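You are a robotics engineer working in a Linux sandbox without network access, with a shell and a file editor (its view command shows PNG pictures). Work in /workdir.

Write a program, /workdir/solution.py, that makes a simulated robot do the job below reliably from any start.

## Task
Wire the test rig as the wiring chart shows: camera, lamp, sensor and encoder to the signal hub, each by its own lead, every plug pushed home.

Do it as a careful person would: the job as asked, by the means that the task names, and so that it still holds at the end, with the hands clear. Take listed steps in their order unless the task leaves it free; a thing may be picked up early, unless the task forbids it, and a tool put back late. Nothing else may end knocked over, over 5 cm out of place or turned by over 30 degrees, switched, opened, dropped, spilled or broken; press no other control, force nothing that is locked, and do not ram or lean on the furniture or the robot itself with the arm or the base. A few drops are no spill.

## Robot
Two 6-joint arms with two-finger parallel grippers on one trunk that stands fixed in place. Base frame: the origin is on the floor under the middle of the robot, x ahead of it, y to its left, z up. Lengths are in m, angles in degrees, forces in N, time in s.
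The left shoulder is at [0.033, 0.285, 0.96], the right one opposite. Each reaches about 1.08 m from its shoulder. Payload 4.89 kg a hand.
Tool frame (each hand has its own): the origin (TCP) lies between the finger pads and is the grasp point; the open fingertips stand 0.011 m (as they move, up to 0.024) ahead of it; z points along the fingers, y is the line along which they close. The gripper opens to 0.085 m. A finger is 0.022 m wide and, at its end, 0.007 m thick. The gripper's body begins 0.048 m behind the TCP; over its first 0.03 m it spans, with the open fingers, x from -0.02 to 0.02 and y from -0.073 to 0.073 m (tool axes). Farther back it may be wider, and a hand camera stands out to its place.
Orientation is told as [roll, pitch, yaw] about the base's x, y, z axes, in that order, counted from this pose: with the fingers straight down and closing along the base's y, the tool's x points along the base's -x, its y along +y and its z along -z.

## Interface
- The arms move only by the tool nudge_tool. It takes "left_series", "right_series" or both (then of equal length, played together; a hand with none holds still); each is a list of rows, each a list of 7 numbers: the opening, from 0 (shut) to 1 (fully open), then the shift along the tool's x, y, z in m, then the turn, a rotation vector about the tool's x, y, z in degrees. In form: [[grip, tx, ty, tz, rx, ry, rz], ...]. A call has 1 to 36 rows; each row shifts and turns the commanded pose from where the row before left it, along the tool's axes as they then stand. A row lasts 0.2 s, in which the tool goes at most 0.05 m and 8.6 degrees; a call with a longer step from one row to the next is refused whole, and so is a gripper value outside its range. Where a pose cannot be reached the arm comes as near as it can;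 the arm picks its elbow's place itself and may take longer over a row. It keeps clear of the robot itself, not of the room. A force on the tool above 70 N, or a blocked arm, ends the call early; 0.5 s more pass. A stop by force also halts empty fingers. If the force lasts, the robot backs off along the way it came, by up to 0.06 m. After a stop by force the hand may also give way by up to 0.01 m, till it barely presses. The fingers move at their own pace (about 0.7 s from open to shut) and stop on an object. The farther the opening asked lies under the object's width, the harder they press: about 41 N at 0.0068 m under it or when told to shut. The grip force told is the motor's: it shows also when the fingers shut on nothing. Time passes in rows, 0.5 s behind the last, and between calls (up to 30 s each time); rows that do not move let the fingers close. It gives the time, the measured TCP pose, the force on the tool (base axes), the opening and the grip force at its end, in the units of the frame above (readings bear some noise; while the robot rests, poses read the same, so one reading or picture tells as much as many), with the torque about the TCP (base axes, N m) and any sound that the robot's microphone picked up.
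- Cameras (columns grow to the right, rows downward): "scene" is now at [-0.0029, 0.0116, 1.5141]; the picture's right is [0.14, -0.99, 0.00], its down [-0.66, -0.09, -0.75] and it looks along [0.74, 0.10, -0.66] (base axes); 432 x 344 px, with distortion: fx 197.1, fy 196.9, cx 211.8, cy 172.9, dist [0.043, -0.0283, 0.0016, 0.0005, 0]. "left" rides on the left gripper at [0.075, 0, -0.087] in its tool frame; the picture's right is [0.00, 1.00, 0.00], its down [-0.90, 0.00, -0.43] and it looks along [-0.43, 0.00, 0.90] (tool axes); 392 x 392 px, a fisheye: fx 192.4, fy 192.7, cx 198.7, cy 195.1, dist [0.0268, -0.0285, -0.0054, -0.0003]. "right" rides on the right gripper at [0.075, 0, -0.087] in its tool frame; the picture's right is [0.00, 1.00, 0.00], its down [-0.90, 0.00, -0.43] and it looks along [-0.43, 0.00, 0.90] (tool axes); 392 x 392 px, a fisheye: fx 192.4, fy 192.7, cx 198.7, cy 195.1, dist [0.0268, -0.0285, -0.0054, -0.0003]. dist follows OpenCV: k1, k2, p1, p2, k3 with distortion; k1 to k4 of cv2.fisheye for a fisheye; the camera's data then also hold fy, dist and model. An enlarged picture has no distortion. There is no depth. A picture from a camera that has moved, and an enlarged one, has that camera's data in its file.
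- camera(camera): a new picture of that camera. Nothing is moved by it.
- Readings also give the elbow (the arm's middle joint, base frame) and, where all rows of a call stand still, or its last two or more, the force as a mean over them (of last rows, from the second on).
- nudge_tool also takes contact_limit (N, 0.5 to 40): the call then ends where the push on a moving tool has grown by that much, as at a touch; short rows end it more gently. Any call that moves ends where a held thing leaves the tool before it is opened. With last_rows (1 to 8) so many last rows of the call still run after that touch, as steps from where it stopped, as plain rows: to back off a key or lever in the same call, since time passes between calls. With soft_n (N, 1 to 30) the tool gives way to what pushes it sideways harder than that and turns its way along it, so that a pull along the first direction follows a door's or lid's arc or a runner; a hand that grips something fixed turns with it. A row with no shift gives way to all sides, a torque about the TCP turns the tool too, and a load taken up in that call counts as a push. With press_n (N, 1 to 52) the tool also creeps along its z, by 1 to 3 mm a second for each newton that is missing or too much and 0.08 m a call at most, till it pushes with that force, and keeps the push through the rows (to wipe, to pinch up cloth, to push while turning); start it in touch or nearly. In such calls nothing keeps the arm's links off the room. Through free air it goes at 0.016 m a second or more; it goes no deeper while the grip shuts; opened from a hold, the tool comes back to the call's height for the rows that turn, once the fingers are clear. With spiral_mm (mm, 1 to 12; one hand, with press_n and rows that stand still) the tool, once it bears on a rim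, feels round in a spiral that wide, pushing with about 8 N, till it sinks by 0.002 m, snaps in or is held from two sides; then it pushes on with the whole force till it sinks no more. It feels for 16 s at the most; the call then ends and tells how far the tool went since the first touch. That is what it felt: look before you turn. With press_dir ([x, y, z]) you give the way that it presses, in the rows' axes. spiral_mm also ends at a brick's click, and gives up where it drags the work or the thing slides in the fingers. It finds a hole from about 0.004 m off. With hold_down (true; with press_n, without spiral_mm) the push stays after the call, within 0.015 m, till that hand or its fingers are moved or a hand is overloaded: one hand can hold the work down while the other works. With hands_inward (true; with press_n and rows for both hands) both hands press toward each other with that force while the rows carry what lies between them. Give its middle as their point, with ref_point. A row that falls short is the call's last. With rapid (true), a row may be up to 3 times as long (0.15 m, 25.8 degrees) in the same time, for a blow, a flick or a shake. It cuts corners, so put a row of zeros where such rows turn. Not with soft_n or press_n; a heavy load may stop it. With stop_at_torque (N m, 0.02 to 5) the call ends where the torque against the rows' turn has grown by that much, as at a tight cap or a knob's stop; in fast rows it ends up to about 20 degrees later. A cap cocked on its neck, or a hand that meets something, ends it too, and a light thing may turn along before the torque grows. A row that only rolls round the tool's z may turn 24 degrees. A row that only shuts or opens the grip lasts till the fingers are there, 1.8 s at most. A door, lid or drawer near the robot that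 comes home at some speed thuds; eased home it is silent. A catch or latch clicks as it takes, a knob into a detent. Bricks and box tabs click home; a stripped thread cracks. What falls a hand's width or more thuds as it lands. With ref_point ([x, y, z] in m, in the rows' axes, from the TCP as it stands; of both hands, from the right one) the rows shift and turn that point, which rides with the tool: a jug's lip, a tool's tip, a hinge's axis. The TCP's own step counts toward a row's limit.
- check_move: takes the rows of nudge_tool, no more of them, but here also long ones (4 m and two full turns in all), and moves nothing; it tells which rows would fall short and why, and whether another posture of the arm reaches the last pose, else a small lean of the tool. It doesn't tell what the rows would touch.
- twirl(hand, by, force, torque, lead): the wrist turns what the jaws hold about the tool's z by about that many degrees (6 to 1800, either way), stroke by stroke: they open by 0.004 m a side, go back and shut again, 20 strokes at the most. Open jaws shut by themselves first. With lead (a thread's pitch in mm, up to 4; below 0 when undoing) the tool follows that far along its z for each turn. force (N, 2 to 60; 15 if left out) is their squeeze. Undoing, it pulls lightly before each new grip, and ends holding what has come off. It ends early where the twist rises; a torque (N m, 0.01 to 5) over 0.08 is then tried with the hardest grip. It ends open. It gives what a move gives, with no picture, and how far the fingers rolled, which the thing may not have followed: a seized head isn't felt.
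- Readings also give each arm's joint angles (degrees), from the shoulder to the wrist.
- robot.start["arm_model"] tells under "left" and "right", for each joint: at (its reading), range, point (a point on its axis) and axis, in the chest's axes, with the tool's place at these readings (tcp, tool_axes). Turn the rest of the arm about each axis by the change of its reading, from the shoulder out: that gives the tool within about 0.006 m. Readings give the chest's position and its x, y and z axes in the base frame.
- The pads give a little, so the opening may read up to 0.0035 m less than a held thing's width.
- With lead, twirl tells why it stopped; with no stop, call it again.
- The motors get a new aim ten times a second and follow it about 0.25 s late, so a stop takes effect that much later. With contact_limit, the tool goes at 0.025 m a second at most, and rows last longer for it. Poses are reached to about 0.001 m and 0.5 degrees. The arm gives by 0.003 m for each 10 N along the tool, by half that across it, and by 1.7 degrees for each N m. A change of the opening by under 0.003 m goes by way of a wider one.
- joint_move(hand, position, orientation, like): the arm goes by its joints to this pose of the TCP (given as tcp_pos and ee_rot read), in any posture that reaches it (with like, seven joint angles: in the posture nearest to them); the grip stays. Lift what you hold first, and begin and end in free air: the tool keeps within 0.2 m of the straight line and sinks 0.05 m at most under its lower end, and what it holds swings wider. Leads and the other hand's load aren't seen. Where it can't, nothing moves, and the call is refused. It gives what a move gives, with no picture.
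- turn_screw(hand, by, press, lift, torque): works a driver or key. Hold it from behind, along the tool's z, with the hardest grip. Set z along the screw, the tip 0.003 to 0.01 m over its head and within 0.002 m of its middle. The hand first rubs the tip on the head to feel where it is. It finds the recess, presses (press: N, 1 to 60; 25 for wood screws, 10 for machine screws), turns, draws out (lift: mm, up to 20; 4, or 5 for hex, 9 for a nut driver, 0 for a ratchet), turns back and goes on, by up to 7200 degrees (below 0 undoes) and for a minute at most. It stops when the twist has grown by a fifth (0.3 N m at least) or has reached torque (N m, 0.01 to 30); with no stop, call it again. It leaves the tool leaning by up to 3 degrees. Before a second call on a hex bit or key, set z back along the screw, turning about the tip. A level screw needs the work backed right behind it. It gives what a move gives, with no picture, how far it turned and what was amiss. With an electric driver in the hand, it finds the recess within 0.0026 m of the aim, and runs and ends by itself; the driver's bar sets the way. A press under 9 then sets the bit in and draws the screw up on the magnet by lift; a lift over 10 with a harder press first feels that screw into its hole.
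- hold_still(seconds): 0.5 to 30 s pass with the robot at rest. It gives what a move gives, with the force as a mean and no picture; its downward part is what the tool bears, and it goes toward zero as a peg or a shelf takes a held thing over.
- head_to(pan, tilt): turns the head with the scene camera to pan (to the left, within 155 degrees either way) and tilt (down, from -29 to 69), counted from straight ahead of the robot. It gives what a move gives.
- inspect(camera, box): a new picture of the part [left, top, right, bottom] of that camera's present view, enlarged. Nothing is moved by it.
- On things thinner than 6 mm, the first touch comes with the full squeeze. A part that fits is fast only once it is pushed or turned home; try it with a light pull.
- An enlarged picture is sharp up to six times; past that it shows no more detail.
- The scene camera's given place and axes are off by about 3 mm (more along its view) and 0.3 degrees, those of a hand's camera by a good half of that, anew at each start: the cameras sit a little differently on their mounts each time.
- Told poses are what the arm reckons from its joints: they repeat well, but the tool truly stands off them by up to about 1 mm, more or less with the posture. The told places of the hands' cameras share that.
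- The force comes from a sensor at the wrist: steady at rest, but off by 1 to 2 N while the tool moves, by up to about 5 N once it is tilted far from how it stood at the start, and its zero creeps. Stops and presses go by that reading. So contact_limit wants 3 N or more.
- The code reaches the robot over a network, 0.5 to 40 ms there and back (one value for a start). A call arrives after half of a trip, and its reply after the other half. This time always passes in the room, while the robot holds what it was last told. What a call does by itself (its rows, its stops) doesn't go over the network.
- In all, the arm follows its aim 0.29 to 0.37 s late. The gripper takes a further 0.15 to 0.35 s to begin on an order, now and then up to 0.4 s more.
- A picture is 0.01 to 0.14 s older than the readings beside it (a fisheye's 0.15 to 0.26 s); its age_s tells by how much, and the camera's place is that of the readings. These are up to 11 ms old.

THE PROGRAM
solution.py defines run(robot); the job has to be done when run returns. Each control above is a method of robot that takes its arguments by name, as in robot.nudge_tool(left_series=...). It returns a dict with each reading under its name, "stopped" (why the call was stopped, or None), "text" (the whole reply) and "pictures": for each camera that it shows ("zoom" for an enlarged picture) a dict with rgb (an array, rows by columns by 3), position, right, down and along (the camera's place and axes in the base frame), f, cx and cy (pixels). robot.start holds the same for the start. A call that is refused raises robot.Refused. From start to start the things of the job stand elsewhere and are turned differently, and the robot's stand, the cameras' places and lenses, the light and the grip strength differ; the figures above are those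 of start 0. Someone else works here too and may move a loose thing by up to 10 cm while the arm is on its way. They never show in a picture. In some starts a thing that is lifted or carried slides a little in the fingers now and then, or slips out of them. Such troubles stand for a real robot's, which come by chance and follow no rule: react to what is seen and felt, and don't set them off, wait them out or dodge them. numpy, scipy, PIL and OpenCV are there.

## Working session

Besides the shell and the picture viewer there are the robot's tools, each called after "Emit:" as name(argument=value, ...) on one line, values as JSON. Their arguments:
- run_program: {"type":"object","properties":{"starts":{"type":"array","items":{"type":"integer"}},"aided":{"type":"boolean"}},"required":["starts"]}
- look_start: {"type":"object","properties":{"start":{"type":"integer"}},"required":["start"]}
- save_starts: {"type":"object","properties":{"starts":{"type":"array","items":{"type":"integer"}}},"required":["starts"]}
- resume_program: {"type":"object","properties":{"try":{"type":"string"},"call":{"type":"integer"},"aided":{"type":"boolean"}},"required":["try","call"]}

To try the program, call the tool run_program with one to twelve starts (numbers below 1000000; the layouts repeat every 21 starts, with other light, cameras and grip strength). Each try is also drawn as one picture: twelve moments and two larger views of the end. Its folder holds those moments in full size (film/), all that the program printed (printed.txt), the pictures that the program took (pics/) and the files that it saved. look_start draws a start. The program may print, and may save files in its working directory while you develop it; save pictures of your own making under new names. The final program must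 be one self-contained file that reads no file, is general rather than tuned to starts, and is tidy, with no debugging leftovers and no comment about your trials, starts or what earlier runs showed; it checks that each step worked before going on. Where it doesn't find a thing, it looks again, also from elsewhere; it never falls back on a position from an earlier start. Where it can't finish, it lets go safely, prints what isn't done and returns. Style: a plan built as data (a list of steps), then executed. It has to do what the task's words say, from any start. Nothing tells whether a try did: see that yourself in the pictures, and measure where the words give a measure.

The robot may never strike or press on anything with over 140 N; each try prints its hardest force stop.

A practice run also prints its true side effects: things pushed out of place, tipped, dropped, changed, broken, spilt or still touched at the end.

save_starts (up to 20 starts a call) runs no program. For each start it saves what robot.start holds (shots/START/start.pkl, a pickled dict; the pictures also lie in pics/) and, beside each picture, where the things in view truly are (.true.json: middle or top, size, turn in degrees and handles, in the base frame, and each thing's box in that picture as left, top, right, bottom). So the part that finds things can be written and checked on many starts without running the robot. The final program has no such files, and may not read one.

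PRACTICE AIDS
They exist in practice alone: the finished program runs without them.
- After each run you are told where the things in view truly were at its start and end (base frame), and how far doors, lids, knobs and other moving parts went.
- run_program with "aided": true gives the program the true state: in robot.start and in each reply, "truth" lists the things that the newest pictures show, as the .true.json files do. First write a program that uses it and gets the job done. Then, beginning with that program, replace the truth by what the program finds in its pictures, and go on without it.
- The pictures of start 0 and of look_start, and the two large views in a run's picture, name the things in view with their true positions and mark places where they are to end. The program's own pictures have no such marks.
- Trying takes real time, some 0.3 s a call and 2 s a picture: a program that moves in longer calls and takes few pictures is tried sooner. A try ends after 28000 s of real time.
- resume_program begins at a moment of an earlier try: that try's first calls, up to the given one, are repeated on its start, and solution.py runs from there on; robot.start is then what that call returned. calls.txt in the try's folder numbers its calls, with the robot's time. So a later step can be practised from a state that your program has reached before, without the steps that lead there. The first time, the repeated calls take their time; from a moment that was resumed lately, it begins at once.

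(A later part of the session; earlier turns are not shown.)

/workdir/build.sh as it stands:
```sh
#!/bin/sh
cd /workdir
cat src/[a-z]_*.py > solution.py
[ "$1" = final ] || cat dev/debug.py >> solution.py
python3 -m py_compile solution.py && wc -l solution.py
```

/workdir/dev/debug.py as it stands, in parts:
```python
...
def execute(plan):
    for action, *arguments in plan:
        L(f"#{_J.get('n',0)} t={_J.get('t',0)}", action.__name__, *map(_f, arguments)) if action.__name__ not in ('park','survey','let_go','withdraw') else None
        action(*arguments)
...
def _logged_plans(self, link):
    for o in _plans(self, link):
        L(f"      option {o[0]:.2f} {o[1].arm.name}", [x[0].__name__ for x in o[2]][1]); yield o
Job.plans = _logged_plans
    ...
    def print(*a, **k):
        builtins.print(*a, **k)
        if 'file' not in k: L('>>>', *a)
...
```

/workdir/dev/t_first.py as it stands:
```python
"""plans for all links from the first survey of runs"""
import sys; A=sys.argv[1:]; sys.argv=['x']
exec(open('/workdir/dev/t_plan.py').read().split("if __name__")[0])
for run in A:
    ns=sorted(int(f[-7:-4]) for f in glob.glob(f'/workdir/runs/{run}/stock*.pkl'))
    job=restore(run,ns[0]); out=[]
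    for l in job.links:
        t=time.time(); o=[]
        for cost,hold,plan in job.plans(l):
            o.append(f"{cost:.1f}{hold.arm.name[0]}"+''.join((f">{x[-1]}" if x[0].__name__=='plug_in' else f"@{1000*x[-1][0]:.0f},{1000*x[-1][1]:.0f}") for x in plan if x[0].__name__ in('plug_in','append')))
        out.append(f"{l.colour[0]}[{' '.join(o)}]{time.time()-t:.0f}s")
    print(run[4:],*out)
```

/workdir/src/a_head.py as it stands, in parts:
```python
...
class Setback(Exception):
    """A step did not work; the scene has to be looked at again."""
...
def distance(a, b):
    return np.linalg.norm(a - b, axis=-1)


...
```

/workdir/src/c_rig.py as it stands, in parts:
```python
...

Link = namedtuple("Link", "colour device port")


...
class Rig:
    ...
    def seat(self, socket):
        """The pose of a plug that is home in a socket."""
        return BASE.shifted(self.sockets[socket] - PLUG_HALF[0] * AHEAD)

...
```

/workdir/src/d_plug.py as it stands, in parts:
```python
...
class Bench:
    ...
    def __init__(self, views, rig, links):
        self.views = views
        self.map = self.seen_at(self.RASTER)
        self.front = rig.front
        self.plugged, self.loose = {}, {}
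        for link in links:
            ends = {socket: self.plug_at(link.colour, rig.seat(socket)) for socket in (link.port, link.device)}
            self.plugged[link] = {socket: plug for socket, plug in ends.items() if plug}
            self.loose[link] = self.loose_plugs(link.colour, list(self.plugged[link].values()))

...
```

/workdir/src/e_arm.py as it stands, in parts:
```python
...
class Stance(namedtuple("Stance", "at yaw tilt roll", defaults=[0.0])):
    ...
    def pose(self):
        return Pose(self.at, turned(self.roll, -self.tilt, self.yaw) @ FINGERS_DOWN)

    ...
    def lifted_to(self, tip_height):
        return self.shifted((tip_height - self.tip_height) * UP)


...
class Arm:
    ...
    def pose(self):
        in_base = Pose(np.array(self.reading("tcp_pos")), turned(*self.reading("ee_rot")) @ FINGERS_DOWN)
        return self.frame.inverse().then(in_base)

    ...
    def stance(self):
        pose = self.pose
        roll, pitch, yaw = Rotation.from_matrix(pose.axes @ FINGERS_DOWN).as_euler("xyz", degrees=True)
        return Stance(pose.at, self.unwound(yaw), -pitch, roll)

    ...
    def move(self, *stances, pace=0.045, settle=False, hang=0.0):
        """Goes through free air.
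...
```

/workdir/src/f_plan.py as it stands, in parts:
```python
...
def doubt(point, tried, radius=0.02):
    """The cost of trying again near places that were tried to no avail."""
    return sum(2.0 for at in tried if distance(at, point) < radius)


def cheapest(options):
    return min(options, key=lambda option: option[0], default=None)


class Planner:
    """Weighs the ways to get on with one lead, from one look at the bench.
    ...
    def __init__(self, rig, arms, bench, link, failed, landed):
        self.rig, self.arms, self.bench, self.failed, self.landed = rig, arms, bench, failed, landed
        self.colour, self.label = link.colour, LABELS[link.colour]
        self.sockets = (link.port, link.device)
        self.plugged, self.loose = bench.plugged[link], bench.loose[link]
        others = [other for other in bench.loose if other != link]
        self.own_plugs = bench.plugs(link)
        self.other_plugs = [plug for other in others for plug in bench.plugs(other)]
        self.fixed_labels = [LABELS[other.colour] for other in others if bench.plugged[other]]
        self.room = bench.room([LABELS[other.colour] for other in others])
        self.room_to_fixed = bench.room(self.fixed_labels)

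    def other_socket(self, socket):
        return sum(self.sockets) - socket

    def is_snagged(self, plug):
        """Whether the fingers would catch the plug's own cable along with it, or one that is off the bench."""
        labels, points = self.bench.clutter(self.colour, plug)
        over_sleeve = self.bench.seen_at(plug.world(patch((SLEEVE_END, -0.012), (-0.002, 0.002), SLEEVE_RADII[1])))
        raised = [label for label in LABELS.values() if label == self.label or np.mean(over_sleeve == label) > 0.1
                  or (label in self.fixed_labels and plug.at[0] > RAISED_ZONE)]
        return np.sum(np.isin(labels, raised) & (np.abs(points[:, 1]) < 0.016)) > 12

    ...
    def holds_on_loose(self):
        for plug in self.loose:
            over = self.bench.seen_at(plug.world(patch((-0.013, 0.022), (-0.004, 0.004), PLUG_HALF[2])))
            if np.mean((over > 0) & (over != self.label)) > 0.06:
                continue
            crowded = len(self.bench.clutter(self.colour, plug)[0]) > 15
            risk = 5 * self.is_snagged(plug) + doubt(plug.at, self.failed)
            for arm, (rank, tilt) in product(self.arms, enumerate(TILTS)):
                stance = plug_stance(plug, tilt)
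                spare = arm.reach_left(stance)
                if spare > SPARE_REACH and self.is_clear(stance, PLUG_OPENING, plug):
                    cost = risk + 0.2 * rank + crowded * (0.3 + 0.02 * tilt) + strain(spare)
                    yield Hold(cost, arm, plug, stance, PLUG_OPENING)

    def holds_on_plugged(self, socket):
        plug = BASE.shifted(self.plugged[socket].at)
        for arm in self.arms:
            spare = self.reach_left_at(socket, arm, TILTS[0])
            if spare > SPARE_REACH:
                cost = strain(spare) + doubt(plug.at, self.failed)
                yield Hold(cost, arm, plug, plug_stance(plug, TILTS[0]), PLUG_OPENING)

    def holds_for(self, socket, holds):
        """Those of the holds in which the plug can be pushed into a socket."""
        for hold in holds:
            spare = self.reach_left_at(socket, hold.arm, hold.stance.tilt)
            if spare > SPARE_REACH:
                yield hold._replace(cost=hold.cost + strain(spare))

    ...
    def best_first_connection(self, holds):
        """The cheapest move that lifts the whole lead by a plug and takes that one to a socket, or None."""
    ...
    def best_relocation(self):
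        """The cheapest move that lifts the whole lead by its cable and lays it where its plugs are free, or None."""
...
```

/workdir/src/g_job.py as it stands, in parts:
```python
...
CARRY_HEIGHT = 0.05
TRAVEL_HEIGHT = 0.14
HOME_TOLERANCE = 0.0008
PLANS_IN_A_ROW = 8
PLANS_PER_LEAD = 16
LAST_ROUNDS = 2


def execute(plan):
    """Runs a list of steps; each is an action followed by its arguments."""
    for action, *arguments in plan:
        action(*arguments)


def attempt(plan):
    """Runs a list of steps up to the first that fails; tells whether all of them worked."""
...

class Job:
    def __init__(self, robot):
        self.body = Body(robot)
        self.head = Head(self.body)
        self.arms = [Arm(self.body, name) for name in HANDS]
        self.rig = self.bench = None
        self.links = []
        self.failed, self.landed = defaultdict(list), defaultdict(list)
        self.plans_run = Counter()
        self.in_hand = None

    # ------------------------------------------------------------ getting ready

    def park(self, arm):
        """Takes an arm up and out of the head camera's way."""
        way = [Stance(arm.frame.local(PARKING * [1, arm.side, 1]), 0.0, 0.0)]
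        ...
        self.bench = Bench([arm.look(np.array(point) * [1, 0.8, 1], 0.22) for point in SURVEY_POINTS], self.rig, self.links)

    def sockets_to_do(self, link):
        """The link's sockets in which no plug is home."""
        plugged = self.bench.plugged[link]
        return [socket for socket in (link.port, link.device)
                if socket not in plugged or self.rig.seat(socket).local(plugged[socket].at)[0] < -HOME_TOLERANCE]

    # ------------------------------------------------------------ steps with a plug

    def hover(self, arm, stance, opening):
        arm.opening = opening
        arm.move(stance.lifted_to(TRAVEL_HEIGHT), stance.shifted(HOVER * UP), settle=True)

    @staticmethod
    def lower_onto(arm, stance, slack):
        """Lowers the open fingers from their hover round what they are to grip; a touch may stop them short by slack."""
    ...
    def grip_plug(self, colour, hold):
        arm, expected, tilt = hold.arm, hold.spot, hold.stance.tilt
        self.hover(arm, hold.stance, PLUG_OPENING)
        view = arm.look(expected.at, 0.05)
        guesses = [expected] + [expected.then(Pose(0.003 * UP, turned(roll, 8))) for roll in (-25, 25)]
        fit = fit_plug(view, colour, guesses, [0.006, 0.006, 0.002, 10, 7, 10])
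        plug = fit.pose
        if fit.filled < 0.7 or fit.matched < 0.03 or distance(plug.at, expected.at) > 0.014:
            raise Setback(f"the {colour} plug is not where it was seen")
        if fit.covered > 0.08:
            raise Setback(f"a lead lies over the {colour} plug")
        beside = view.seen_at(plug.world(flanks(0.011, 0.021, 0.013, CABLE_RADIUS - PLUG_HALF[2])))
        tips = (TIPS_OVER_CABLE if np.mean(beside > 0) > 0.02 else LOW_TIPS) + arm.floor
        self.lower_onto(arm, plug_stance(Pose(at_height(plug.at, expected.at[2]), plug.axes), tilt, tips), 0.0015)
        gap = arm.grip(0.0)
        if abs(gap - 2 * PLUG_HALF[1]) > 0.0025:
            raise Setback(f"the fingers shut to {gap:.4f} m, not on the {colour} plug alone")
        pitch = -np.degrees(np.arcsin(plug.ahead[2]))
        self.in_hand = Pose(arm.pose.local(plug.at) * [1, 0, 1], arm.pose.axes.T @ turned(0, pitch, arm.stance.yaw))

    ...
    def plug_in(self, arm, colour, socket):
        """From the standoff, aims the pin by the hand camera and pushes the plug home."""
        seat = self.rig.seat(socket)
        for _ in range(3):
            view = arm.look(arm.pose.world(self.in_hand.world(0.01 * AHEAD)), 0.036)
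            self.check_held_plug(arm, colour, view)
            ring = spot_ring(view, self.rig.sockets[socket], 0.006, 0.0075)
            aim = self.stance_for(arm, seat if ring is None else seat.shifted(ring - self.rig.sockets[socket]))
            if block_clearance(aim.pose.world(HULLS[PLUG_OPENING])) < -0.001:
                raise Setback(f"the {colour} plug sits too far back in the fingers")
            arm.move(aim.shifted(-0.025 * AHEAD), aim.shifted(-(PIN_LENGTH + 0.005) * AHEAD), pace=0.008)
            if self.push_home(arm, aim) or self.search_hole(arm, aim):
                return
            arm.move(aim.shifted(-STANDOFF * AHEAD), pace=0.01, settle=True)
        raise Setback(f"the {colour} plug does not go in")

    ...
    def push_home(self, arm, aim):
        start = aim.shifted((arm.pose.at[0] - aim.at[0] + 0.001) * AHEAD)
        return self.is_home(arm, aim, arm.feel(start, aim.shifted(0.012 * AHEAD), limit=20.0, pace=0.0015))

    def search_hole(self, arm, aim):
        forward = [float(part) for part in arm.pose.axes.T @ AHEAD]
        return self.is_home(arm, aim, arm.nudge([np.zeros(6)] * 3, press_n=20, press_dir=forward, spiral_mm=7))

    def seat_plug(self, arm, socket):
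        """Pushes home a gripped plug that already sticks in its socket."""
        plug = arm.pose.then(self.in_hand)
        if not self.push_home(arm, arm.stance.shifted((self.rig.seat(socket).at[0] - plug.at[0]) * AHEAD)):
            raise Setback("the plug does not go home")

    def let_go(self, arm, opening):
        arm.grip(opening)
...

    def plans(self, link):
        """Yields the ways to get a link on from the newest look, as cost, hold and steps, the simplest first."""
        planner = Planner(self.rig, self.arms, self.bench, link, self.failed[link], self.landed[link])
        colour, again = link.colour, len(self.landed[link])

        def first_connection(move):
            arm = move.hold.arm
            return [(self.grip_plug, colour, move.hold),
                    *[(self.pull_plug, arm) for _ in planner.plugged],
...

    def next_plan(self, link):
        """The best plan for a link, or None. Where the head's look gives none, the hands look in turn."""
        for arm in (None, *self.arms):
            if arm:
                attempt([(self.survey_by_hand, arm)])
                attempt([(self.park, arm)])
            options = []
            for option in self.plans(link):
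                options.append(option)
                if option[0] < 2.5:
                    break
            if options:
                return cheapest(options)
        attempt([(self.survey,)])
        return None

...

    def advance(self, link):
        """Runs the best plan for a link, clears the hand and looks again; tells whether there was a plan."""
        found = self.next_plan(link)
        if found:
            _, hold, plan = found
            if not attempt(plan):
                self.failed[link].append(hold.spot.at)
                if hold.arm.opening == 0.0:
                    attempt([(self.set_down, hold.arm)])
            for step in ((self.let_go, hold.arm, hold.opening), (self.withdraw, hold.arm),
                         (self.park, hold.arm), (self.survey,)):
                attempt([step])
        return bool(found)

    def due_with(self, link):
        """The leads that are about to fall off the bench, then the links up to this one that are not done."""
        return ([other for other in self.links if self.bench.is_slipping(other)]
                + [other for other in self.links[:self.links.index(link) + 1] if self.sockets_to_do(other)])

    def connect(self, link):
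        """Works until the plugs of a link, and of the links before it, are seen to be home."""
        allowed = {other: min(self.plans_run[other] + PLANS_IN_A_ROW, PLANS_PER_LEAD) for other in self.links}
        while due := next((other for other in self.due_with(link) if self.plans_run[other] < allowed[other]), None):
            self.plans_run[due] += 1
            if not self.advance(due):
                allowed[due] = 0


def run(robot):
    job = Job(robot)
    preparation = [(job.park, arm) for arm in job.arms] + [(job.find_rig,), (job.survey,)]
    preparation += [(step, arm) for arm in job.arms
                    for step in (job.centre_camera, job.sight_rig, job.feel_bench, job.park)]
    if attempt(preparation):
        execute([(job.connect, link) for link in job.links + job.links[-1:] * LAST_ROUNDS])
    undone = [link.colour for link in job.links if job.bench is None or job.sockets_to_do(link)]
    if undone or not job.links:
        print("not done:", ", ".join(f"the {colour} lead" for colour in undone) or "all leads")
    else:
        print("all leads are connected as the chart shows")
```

View /tmp/m.png

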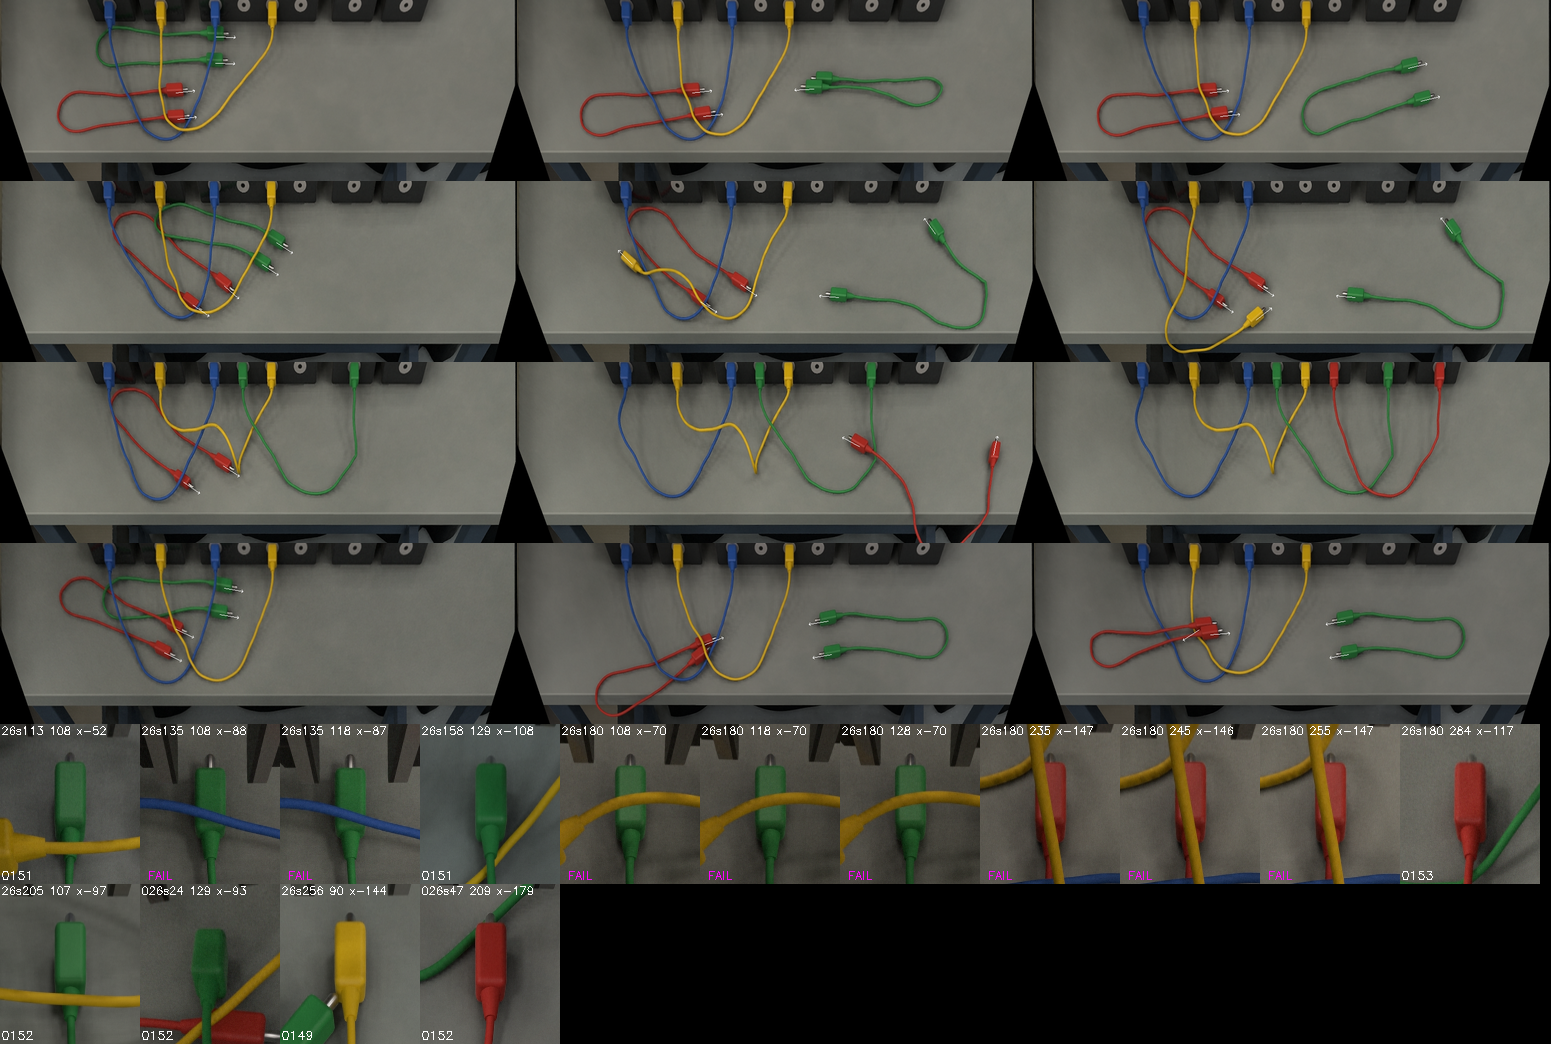

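```bash
cd /workdir && cp -r src /tmp/src_v6 && python3 - <<'E'
def sub(p, old, new, n=1):
    s=open(p).read(); assert s.count(old)==n, (p, old, s.count(old)); open(p,'w').write(s.replace(old,new))
sub('src/c_rig.py','''Link = namedtuple("Link", "colour device port")
''','''class Link(namedtuple("Link", "colour device port")):
    """A row of the chart: a lead's colour and the numbers of its two sockets."""

    @property
    def sockets(self):
        return self.port, self.device
''')
sub('src/d_plug.py','for socket in (link.port, link.device)}','for socket in link.sockets}')
sub('src/f_plan.py','self.sockets = (link.port, link.device)','self.sockets = link.sockets')
sub('src/f_plan.py','''risk = 5 * self.is_snagged(plug) + doubt(plug.at, self.failed)''','''risk = 5 * self.is_snagged(plug) + 2.5 * doubt(plug.at, self.failed)''')
G='src/g_job.py'
sub(G,'HOME_TOLERANCE = 0.0008\n','HOME_TOLERANCE = 0.0008\nFIRM_TOLERANCE = 0.004\n')
sub(G,'LAST_ROUNDS = 2\n','')
sub(G,'''class Job:
    def __init__''','''class Job:
    """The steps of the job, and what is known so far.

    firm holds the sockets whose plugs were felt to go home since a whole lead was last lifted,
    which may tug at the others. in_hand is the pose of the gripped plug in the tool's frame.
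    """

    def __init__''')
sub(G,'''        self.in_hand = None

    # ---''','''        self.firm = set()
        self.in_hand = None

    # ---''')
s=open(G).read()
sub(G,s[s.index('    def sockets_to_do'):s.index('    # ------------------------------------------------------------ steps with a plug')],'''    def sockets_to_do(self, link):
        """The link's sockets in which no plug is seen to be home."""
        out = {socket: (self.rig.seat(socket).at - plug.at)[0] for socket, plug in self.bench.plugged[link].items()}
        return [socket for socket in link.sockets
                if out.get(socket, np.inf) > (FIRM_TOLERANCE if socket in self.firm else HOME_TOLERANCE)]

''')
sub(G,'''        if fit.filled < 0.7 or fit.matched''','''        if fit.filled + fit.covered < 0.7 or fit.matched''')
sub(G,'''            if self.push_home(arm, aim) or self.search_hole(arm, aim):
                return
''','''            if self.push_home(arm, aim) or self.search_hole(arm, aim):
                self.firm.add(socket)
                return
''')
sub(G,'''            raise Setback("the plug does not go home")
''','''            raise Setback("the plug does not go home")
        self.firm.add(socket)
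''')
s=open(G).read()
sub(G,s[s.index('    def plans(self, link):'):s.index('    def next_plan')],'''    def planner(self, link):
        return Planner(self.rig, self.arms, self.bench, link, self.failed[link], self.landed[link])

    def reseating(self, link, hold, socket):
        return [(self.grip_plug, link.colour, hold),
                (self.seat_plug, hold.arm, socket)]

    def first_connection(self, link, move):
        arm = move.hold.arm
        return [(self.grip_plug, link.colour, move.hold),
                (self.firm.clear,),
                *[(self.pull_plug, arm) for _ in self.bench.plugged[link]],
                (self.lift_plug, arm, link.colour, move.up, move.hang),
                (self.lift_plug, arm, link.colour, move.down[:1], move.hang),
                (self.carry_plug, arm, move.down[1:], move.hang, move.socket),
                (self.landed[link].append, move.landing.at),
                (self.plug_in, arm, link.colour, move.socket)]

    def second_connection(self, link, hold, socket):
        return [(self.grip_plug, link.colour, hold),
                (self.lift_plug, hold.arm, link.colour, [hold.stance.lifted_to(CARRY_HEIGHT)], 0.0),
                (self.carry_plug, hold.arm, [], 0.0, socket),
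                (self.plug_in, hold.arm, link.colour, socket)]

    def relocation(self, link, move):
        return [(self.grip_cable, link.colour, move.hold),
                (self.firm.clear,),
                (self.lift_cable, move.hold.arm, link.colour, move.up, move.hang),
                (self.lay_cable, move.hold.arm, move.down, move.hang),
                (self.landed[link].append, move.landing.at)]

    def plans(self, link):
        """Yields the ways to get a link on from the newest look, as cost, hold and steps, the simplest first."""
        planner, again = self.planner(link), 0.7 * len(self.landed[link])
        for socket in set(self.sockets_to_do(link)) & set(planner.plugged):
            if hold := cheapest(planner.holds_on_plugged(socket)):
                yield hold.cost, hold, self.reseating(link, hold, socket)
        if len(planner.plugged) == 1:
            taken, = planner.plugged
            socket = planner.other_socket(taken)
            if hold := cheapest(planner.holds_for(socket, planner.holds_on_loose())):
                yield hold.cost, hold, self.second_connection(link, hold, socket)
            if move := planner.best_first_connection(list(planner.holds_on_plugged(taken))):
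                yield 2.5 + again + move.cost, move.hold, self.first_connection(link, move)
        if not planner.plugged:
            if move := planner.best_first_connection(list(planner.holds_on_loose())):
                yield move.cost, move.hold, self.first_connection(link, move)
            if move := planner.best_relocation():
                yield 4.5 + again + move.cost, move.hold, self.relocation(link, move)

''')
s=open(G).read()
sub(G,s[s.index('    def advance(self, link):'):s.index('    def due_with')],'''    def carry_out(self, link, hold, plan):
        """Runs a plan as far as it works, clears the hand and looks again."""
        if not attempt(plan):
            self.failed[link].append(hold.spot.at)
            if hold.arm.opening == 0.0:
                attempt([(self.set_down, hold.arm)])
        for step in ((self.let_go, hold.arm, hold.opening), (self.withdraw, hold.arm),
                     (self.park, hold.arm), (self.survey,)):
            attempt([step])

''')
s=open(G).read()
sub(G,s[s.index('            if not self.advance(due):'):s.index('def run(robot):')],'''            if found := self.next_plan(due):
                self.carry_out(due, *found[1:])
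            else:
                allowed[due] = 0

    def make_firm(self, link, socket):
        """Pushes a plug home once more if it may have been tugged, by less than a picture shows."""
        if socket in self.bench.plugged[link] and socket not in self.firm:
            if hold := cheapest(self.planner(link).holds_on_plugged(socket)):
                self.carry_out(link, hold, self.reseating(link, hold, socket))


''')
sub(G,'''        execute([(job.connect, link) for link in job.links + job.links[-1:] * LAST_ROUNDS])
''','''        wiring = [(job.connect, link) for link in job.links]
        checking = [(job.make_firm, link, socket) for link in job.links for socket in link.sockets]
        execute(wiring + (checking + wiring[-1:]) * 2)
''')
E
sed -i "s/\[x\[0\].__name__ for x in o\[2\]\]\[1\])/[x[0].__name__ for x in o[2]][-1])/; s/('park','survey','let_go','withdraw')/('park','survey','let_go','withdraw','clear','make_firm','connect')/" dev/debug.py; ./build.sh; python3 dev/t_first.py 026_start180
```

```text
1660 solution.py
start180 b[0.0l@-123,278>2 5.0r@-157,-90]1s y[0.4r@-153,200>4 5.9r@-157,240]1s g[0.2l@-112,-4>6 6.5l@-157,315]1s r[0.7l@-148,-326>5 5.1l@-133,150]1s
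```

```bash
cd /workdir && python3 - <<'E'
def sub(p, old, new, n=1):
    s=open(p).read(); assert s.count(old)==n, (p, old, s.count(old)); open(p,'w').write(s.replace(old,new))
G='src/g_job.py'
sub(G,'''            if hold.arm.opening == 0.0:
                attempt([(self.set_down, hold.arm)])
''','''            if hold.arm.opening == 0.0 and distance(hold.arm.pose.at, hold.stance.at) > 0.02:
                attempt([(self.set_down, hold.arm)])
''')
E
./build.sh; python3 -c "print([l+21*k for k,l in enumerate([12,9,10,15,19,17,3,1,2,13],15)])"
```

```text
1660 solution.py
[327, 345, 367, 393, 418, 437, 444, 463, 485, 517]
```

Emit:
run_program(starts=[327,345,367,393,418,437,444,463,485,517])

```text
start 327: the program ran to its end; ended at 600 s after 341 calls; force stops 0; side effects: none; picture: runs/027_start327/film.png
truly, at the start (base frame, m): blue lead middle [0.733, -0.142, 0.743]; blue plug middle [0.749, -0.012, 0.747], turned -171.0 degrees; blue plug middle [0.702, -0.02, 0.747], turned -171.0 degrees; yellow lead middle [0.822, -0.209, 0.743]; yellow plug middle [0.816, -0.08, 0.747], turned -166.0 degrees; yellow plug middle [0.769, -0.091, 0.747], turned -166.0 degrees; green lead middle [0.829, 0.161, 0.744]; green plug middle [0.763, 0.058, 0.747], turned -33.0 degrees; green plug middle [0.803, 0.032, 0.747], turned -33.0 degrees; red lead middle [0.785, 0.242, 0.743]; red plug middle [0.687, 0.158, 0.747], turned -38.0 degrees; red plug middle [0.725, 0.128, 0.747], turned -38.0 degrees; wash bowl middle [0.75, 0.67, 0.938], turned 180.0 degrees
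truly, at the end (base frame, m): blue lead middle [0.739, 0.236, 0.755]; blue plug middle [0.859, 0.14, 0.77], turned 90.0 degrees; blue plug middle [0.859, 0.324, 0.77], turned 90.0 degrees; yellow lead middle [0.745, 0.156, 0.763]; yellow plug middle [0.859, 0.04, 0.77], turned 88.0 degrees; yellow plug middle [0.859, 0.235, 0.77], turned 90.0 degrees; green lead middle [0.744, -0.027, 0.757]; green plug middle [0.859, -0.105, 0.77], turned 90.0 degrees; green plug middle [0.859, 0.09, 0.77], turned 90.0 degrees; red lead middle [0.739, -0.098, 0.754]; red plug middle [0.859, -0.195, 0.77], turned 90.0 degrees; red plug middle [0.859, -0.01, 0.77], turned 90.0 degrees; wash bowl middle [0.75, 0.67, 0.938], turned 180.0 degrees
setback: a lead lies over the green plug
setback: a lead lies over the green plug
setback: a lead lies over the green plug
setback: a lead lies over the green plug
all leads are connected as the chart shows

start 345: the program ran to its end; ended at 532 s after 311 calls; force stops 0; side effects: none; picture: runs/027_start345/film.png
truly, at the start (base frame, m): blue lead middle [0.676, -0.124, 0.743]; blue plug middle [0.673, 0.005, 0.747], turned -167.0 degrees; blue plug middle [0.625, -0.005, 0.747], turned -167.0 degrees; yellow lead middle [0.738, -0.237, 0.744]; yellow plug middle [0.771, -0.111, 0.747], turned 176.0 degrees; yellow plug middle [0.714, -0.11, 0.75], turned 176.0 degrees; green lead middle [0.765, 0.208, 0.744]; green plug middle [0.736, 0.087, 0.747], turned -11.0 degrees; green plug middle [0.783, 0.078, 0.747], turned -11.0 degrees; red lead middle [0.744, 0.291, 0.743]; red plug middle [0.666, 0.188, 0.747], turned -27.0 degrees; red plug middle [0.709, 0.167, 0.747], turned -27.0 degrees; wash bowl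 middle [0.7, 0.62, 0.938], turned 180.0 degrees
truly, at the end (base frame, m): blue lead middle [0.689, 0.181, 0.754]; blue plug middle [0.809, 0.09, 0.77], turned 90.0 degrees; blue plug middle [0.809, 0.274, 0.771], turned 91.0 degrees; yellow lead middle [0.69, 0.086, 0.755]; yellow plug middle [0.809, -0.01, 0.77], turned 90.0 degrees; yellow plug middle [0.809, 0.185, 0.771], turned 90.0 degrees; green lead middle [0.69, -0.061, 0.759]; green plug middle [0.809, -0.155, 0.77], turned -59.0 degrees; green plug middle [0.809, 0.04, 0.77], turned 90.0 degrees; red lead middle [0.697, -0.159, 0.767]; red plug middle [0.809, -0.06, 0.77], turned 90.0 degrees; red plug middle [0.809, -0.245, 0.77], turned -122.0 degrees; wash bowl middle [0.7, 0.62, 0.938], turned 180.0 degrees
setback: a lead lies over the green plug
setback: the plug does not go home
setback: the plug does not go home
all leads are connected as the chart shows

start 367: the program ran to its end; ended at 472 s after 268 calls; force stops 0; side effects: none; picture: runs/027_start367/film.png
truly, at the start (base frame, m): blue lead middle [0.619, -0.286, 0.743]; blue plug middle [0.682, -0.173, 0.747], turned 161.0 degrees; blue plug middle [0.637, -0.158, 0.747], turned 161.0 degrees; yellow lead middle [0.721, -0.271, 0.743]; yellow plug middle [0.78, -0.157, 0.747], turned 164.0 degrees; yellow plug middle [0.734, -0.143, 0.747], turned 164.0 degrees; green lead middle [0.787, 0.172, 0.743]; green plug middle [0.733, 0.066, 0.747], turned -31.0 degrees; green plug middle [0.774, 0.041, 0.747], turned -31.0 degrees; red lead middle [0.597, 0.279, 0.741]; red plug middle [0.634, 0.155, 0.747], turned 27.0 degrees; red plug middle [0.677, 0.178, 0.747], turned 27.0 degrees; wash bowl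 middle [0.7, 0.62, 0.938], turned 180.0 degrees
truly, at the end (base frame, m): blue lead middle [0.689, 0.182, 0.755]; blue plug middle [0.809, 0.09, 0.77], turned 90.0 degrees; blue plug middle [0.809, 0.275, 0.77], turned 90.0 degrees; yellow lead middle [0.69, 0.084, 0.755]; yellow plug middle [0.809, -0.01, 0.77], turned 89.0 degrees; yellow plug middle [0.809, 0.184, 0.77], turned 90.0 degrees; green lead middle [0.691, -0.068, 0.753]; green plug middle [0.809, -0.155, 0.77], turned 90.0 degrees; green plug middle [0.809, 0.04, 0.77], turned 90.0 degrees; red lead middle [0.689, -0.149, 0.754]; red plug middle [0.809, -0.245, 0.77], turned 90.0 degrees; red plug middle [0.809, -0.06, 0.77], turned 90.0 degrees; wash bowl middle [0.7, 0.62, 0.938], turned 180.0 degrees
all leads are connected as the chart shows

start 393: the program ran to its end; ended at 561 s after 306 calls; force stops 0; side effects: none; picture: runs/027_start393/film.png
truly, at the start (base frame, m): blue lead middle [0.623, -0.104, 0.743]; blue plug middle [0.708, -0.007, 0.747], turned 149.0 degrees; blue plug middle [0.666, 0.017, 0.747], turned 149.0 degrees; yellow lead middle [0.708, -0.224, 0.743]; yellow plug middle [0.755, -0.104, 0.747], turned 170.0 degrees; yellow plug middle [0.708, -0.095, 0.747], turned 170.0 degrees; green lead middle [0.754, 0.243, 0.745]; green plug middle [0.745, 0.116, 0.747], turned 7.0 degrees; green plug middle [0.795, 0.118, 0.747], turned 7.0 degrees; red lead middle [0.715, 0.258, 0.743]; red plug middle [0.633, 0.16, 0.747], turned -29.0 degrees; red plug middle [0.676, 0.136, 0.747], turned -25.0 degrees; wash bowl middle [0.7, 0.62, 0.938], turned 180.0 degrees
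truly, at the end (base frame, m): blue lead middle [0.689, 0.183, 0.755]; blue plug middle [0.809, 0.09, 0.77], turned 90.0 degrees; blue plug middle [0.809, 0.275, 0.77], turned 90.0 degrees; yellow lead middle [0.69, 0.086, 0.754]; yellow plug middle [0.809, -0.01, 0.77], turned 90.0 degrees; yellow plug middle [0.809, 0.185, 0.77], turned 90.0 degrees; green lead middle [0.694, -0.043, 0.756]; green plug middle [0.809, -0.155, 0.77], turned 59.0 degrees; green plug middle [0.808, 0.04, 0.771], turned 90.0 degrees; red lead middle [0.689, -0.148, 0.754]; red plug middle [0.809, -0.245, 0.77], turned 90.0 degrees; red plug middle [0.809, -0.06, 0.77], turned 90.0 degrees; wash bowl middle [0.7, 0.62, 0.938], turned 180.0 degrees
all leads are connected as the chart shows

start 418: the program ran to its end; ended at 1141 s after 563 calls; force stops 0; side effects: none; picture: runs/027_start418/film.png
truly, at the start (base frame, m): blue lead middle [0.76, -0.357, 0.743]; blue plug middle [0.754, -0.229, 0.747], turned -167.0 degrees; blue plug middle [0.707, -0.24, 0.747], turned -167.0 degrees; yellow lead middle [0.772, -0.202, 0.744]; yellow plug middle [0.835, -0.094, 0.747], turned 156.0 degrees; yellow plug middle [0.791, -0.074, 0.747], turned 156.0 degrees; green lead middle [0.778, 0.191, 0.743]; green plug middle [0.782, 0.062, 0.747], turned 12.0 degrees; green plug middle [0.828, 0.072, 0.747], turned 12.0 degrees; red lead middle [0.757, 0.056, 0.744]; red plug middle [0.682, -0.047, 0.747], turned -26.0 degrees; red plug middle [0.725, -0.067, 0.747], turned -26.0 degrees
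truly, at the end (base frame, m): blue lead middle [0.771, 0.091, 0.761]; blue plug middle [0.859, 0.224, 0.77], turned 91.0 degrees; blue plug middle [0.859, 0.04, 0.77], turned 90.0 degrees; yellow lead middle [0.747, 0.01, 0.754]; yellow plug middle [0.859, 0.134, 0.77], turned 91.0 degrees; green lead middle [0.769, -0.063, 0.76]; green plug middle [0.859, -0.01, 0.77], turned 90.0 degrees; green plug middle [0.859, -0.205, 0.77], turned 37.0 degrees; red lead middle [0.754, -0.223, 0.761]; red plug middle [0.859, -0.295, 0.77], turned 90.0 degrees; red plug middle [0.859, -0.11, 0.77], turned -90.0 degrees; wash bowl middle [0.75, 0.57, 0.938], turned 180.0 degrees
all leads are connected as the chart shows

start 437: the program ran to its end; ended at 530 s after 300 calls; force stops 0; side effects: none; picture: runs/027_start437/film.png
truly, at the start (base frame, m): blue lead middle [0.751, -0.074, 0.743]; blue plug middle [0.767, 0.055, 0.747], turned -171.0 degrees; blue plug middle [0.72, 0.048, 0.747], turned -171.0 degrees; yellow lead middle [0.839, -0.166, 0.743]; yellow plug middle [0.84, -0.034, 0.747], turned -159.0 degrees; yellow plug middle [0.795, -0.051, 0.747], turned -159.0 degrees; green lead middle [0.81, 0.273, 0.745]; green plug middle [0.793, 0.151, 0.748], turned 6.0 degrees; green plug middle [0.839, 0.143, 0.747], turned 4.0 degrees; red lead middle [0.78, 0.272, 0.743]; red plug middle [0.704, 0.169, 0.747], turned -26.0 degrees; red plug middle [0.746, 0.148, 0.747], turned -21.0 degrees; wash bowl middle [0.75, 0.67, 0.938], turned 180.0 degrees
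truly, at the end (base frame, m): blue lead middle [0.744, 0.256, 0.763]; blue plug middle [0.859, 0.14, 0.77], turned 88.0 degrees; blue plug middle [0.859, 0.325, 0.77], turned 90.0 degrees; yellow lead middle [0.741, 0.139, 0.756]; yellow plug middle [0.859, 0.04, 0.77], turned 90.0 degrees; yellow plug middle [0.859, 0.235, 0.77], turned 90.0 degrees; green lead middle [0.771, -0.017, 0.755]; green plug middle [0.858, -0.105, 0.771], turned -91.0 degrees; green plug middle [0.859, 0.09, 0.77], turned 27.0 degrees; red lead middle [0.739, -0.098, 0.754]; red plug middle [0.859, -0.195, 0.77], turned 90.0 degrees; red plug middle [0.859, -0.01, 0.77], turned 90.0 degrees; wash bowl middle [0.75, 0.67, 0.938], turned 180.0 degrees
all leads are connected as the chart shows

start 444: the program ran to its end; ended at 465 s after 268 calls; force stops 0; side effects: none; picture: runs/027_start444/film.png
truly, at the start (base frame, m): blue lead middle [0.715, -0.139, 0.743]; blue plug middle [0.723, -0.007, 0.747], turned -150.0 degrees; blue plug middle [0.681, -0.031, 0.747], turned -150.0 degrees; yellow lead middle [0.764, -0.285, 0.743]; yellow plug middle [0.791, -0.159, 0.747], turned 179.0 degrees; yellow plug middle [0.743, -0.158, 0.747], turned 179.0 degrees; green lead middle [0.689, 0.199, 0.743]; green plug middle [0.725, 0.082, 0.747], turned 35.0 degrees; green plug middle [0.773, 0.095, 0.747], turned 27.0 degrees; red lead middle [0.606, 0.236, 0.742]; red plug middle [0.669, 0.125, 0.747], turned 40.0 degrees; red plug middle [0.706, 0.155, 0.747], turned 38.0 degrees
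truly, at the end (base frame, m): blue lead middle [0.694, 0.201, 0.753]; blue plug middle [0.809, 0.09, 0.77], turned 90.0 degrees; blue plug middle [0.809, 0.275, 0.77], turned 90.0 degrees; yellow lead middle [0.691, 0.087, 0.753]; yellow plug middle [0.809, -0.01, 0.77], turned 90.0 degrees; yellow plug middle [0.809, 0.185, 0.77], turned 90.0 degrees; green lead middle [0.691, -0.056, 0.753]; green plug middle [0.809, -0.155, 0.77], turned 90.0 degrees; green plug middle [0.809, 0.04, 0.77], turned 90.0 degrees; red lead middle [0.689, -0.149, 0.754]; red plug middle [0.809, -0.245, 0.77], turned 90.0 degrees; red plug middle [0.809, -0.06, 0.77], turned 90.0 degrees; wash bowl middle [0.7, 0.62, 0.938], turned 180.0 degrees
all leads are connected as the chart shows

start 463: the program ran to its end; ended at 527 s after 301 calls; force stops 0; side effects: none; picture: runs/027_start463/film.png
truly, at the start (base frame, m): blue lead middle [0.73, -0.135, 0.743]; blue plug middle [0.776, -0.015, 0.747], turned 170.0 degrees; blue plug middle [0.729, -0.006, 0.747], turned 170.0 degrees; yellow lead middle [0.804, -0.239, 0.743]; yellow plug middle [0.825, -0.112, 0.747], turned -179.0 degrees; yellow plug middle [0.777, -0.113, 0.747], turned -179.0 degrees; green lead middle [0.826, 0.213, 0.743]; green plug middle [0.785, 0.091, 0.747], turned -8.0 degrees; green plug middle [0.833, 0.084, 0.747], turned -8.0 degrees; red lead middle [0.677, 0.324, 0.743]; red plug middle [0.7, 0.197, 0.747], turned 21.0 degrees; red plug middle [0.745, 0.214, 0.747], turned 21.0 degrees; wash bowl middle [0.75, 0.62, 0.938], turned 180.0 degrees
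truly, at the end (base frame, m): blue lead middle [0.739, 0.181, 0.753]; blue plug middle [0.859, 0.09, 0.77], turned 90.0 degrees; blue plug middle [0.859, 0.274, 0.77], turned 91.0 degrees; yellow lead middle [0.74, 0.086, 0.754]; yellow plug middle [0.859, -0.01, 0.77], turned 90.0 degrees; yellow plug middle [0.859, 0.185, 0.77], turned 90.0 degrees; green lead middle [0.741, -0.062, 0.755]; green plug middle [0.859, -0.155, 0.77], turned 90.0 degrees; green plug middle [0.859, 0.04, 0.77], turned 90.0 degrees; red lead middle [0.74, -0.146, 0.755]; red plug middle [0.859, -0.245, 0.77], turned 90.0 degrees; red plug middle [0.859, -0.06, 0.77], turned 90.0 degrees; wash bowl middle [0.75, 0.62, 0.938], turned 180.0 degrees
all leads are connected as the chart shows

start 485: the program ran to its end; ended at 653 s after 391 calls; force stops 0; side effects: none; picture: runs/027_start485/film.png
truly, at the start (base frame, m): blue lead middle [0.71, -0.076, 0.743]; blue plug middle [0.769, 0.038, 0.747], turned 163.0 degrees; blue plug middle [0.723, 0.052, 0.747], turned 163.0 degrees; yellow lead middle [0.823, -0.186, 0.743]; yellow plug middle [0.829, -0.056, 0.747], turned -167.0 degrees; yellow plug middle [0.782, -0.066, 0.747], turned -167.0 degrees; green lead middle [0.765, 0.306, 0.745]; green plug middle [0.777, 0.175, 0.747], turned 17.0 degrees; green plug middle [0.826, 0.196, 0.747], turned 13.0 degrees; red lead middle [0.744, 0.354, 0.744]; red plug middle [0.683, 0.239, 0.747], turned -15.0 degrees; red plug middle [0.731, 0.227, 0.747], turned -18.0 degrees; wash bowl middle [0.75, 0.67, 0.938], turned 180.0 degrees
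truly, at the end (base frame, m): blue lead middle [0.745, 0.208, 0.752]; blue plug middle [0.859, 0.14, 0.77], turned 90.0 degrees; blue plug middle [0.859, 0.324, 0.77], turned 92.0 degrees; yellow lead middle [0.746, 0.113, 0.753]; yellow plug middle [0.859, 0.04, 0.77], turned 90.0 degrees; yellow plug middle [0.859, 0.234, 0.77], turned 91.0 degrees; green lead middle [0.741, -0.013, 0.757]; green plug middle [0.859, -0.105, 0.77], turned 90.0 degrees; green plug middle [0.859, 0.089, 0.77], turned 120.0 degrees; red lead middle [0.75, -0.104, 0.769]; red plug middle [0.859, -0.01, 0.77], turned -27.0 degrees; red plug middle [0.859, -0.195, 0.77], turned 90.0 degrees; wash bowl middle [0.75, 0.67, 0.938], turned 180.0 degrees
setback: the plug does not go home
setback: the plug does not go home
setback: the plug does not go home
setback: the left arm fell short
setback: the plug does not go home
setback: the plug does not go home
setback: the plug does not go home
setback: the plug does not go home
setback: the plug does not go home
setback: the plug does not go home
all leads are connected as the chart shows

start 517: the program ran to its end; ended at 683 s after 372 calls; force stops 0; side effects: none; picture: runs/027_start517/film.png
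truly, at the start (base frame, m): blue lead middle [0.754, -0.076, 0.744]; blue plug middle [0.791, 0.045, 0.747], turned 156.0 degrees; yellow lead middle [0.767, -0.197, 0.743]; yellow plug middle [0.798, -0.072, 0.747], turned 177.0 degrees; yellow plug middle [0.75, -0.069, 0.747], turned 177.0 degrees; green lead middle [0.831, 0.298, 0.743]; green plug middle [0.794, 0.176, 0.747], turned -11.0 degrees; green plug middle [0.841, 0.168, 0.747], turned -11.0 degrees; red lead middle [0.68, 0.175, 0.743]; red plug middle [0.665, 0.047, 0.747], turned 4.0 degrees; red plug middle [0.713, 0.051, 0.747], turned 4.0 degrees
truly, at the end (base frame, m): blue lead middle [0.74, 0.187, 0.755]; blue plug middle [0.859, 0.09, 0.77], turned 89.0 degrees; blue plug middle [0.859, 0.275, 0.77], turned 90.0 degrees; yellow lead middle [0.74, 0.093, 0.758]; yellow plug middle [0.859, -0.01, 0.77], turned 179.0 degrees; yellow plug middle [0.859, 0.184, 0.77], turned 91.0 degrees; green lead middle [0.741, -0.047, 0.757]; green plug middle [0.859, -0.155, 0.77], turned 89.0 degrees; green plug middle [0.859, 0.04, 0.77], turned 90.0 degrees; red lead middle [0.739, -0.153, 0.755]; red plug middle [0.858, -0.245, 0.77], turned 90.0 degrees; red plug middle [0.859, -0.06, 0.77], turned 90.0 degrees; wash bowl middle [0.75, 0.62, 0.938], turned 180.0 degrees
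setback: the fingers came down on something
all leads are connected as the chart shows
```

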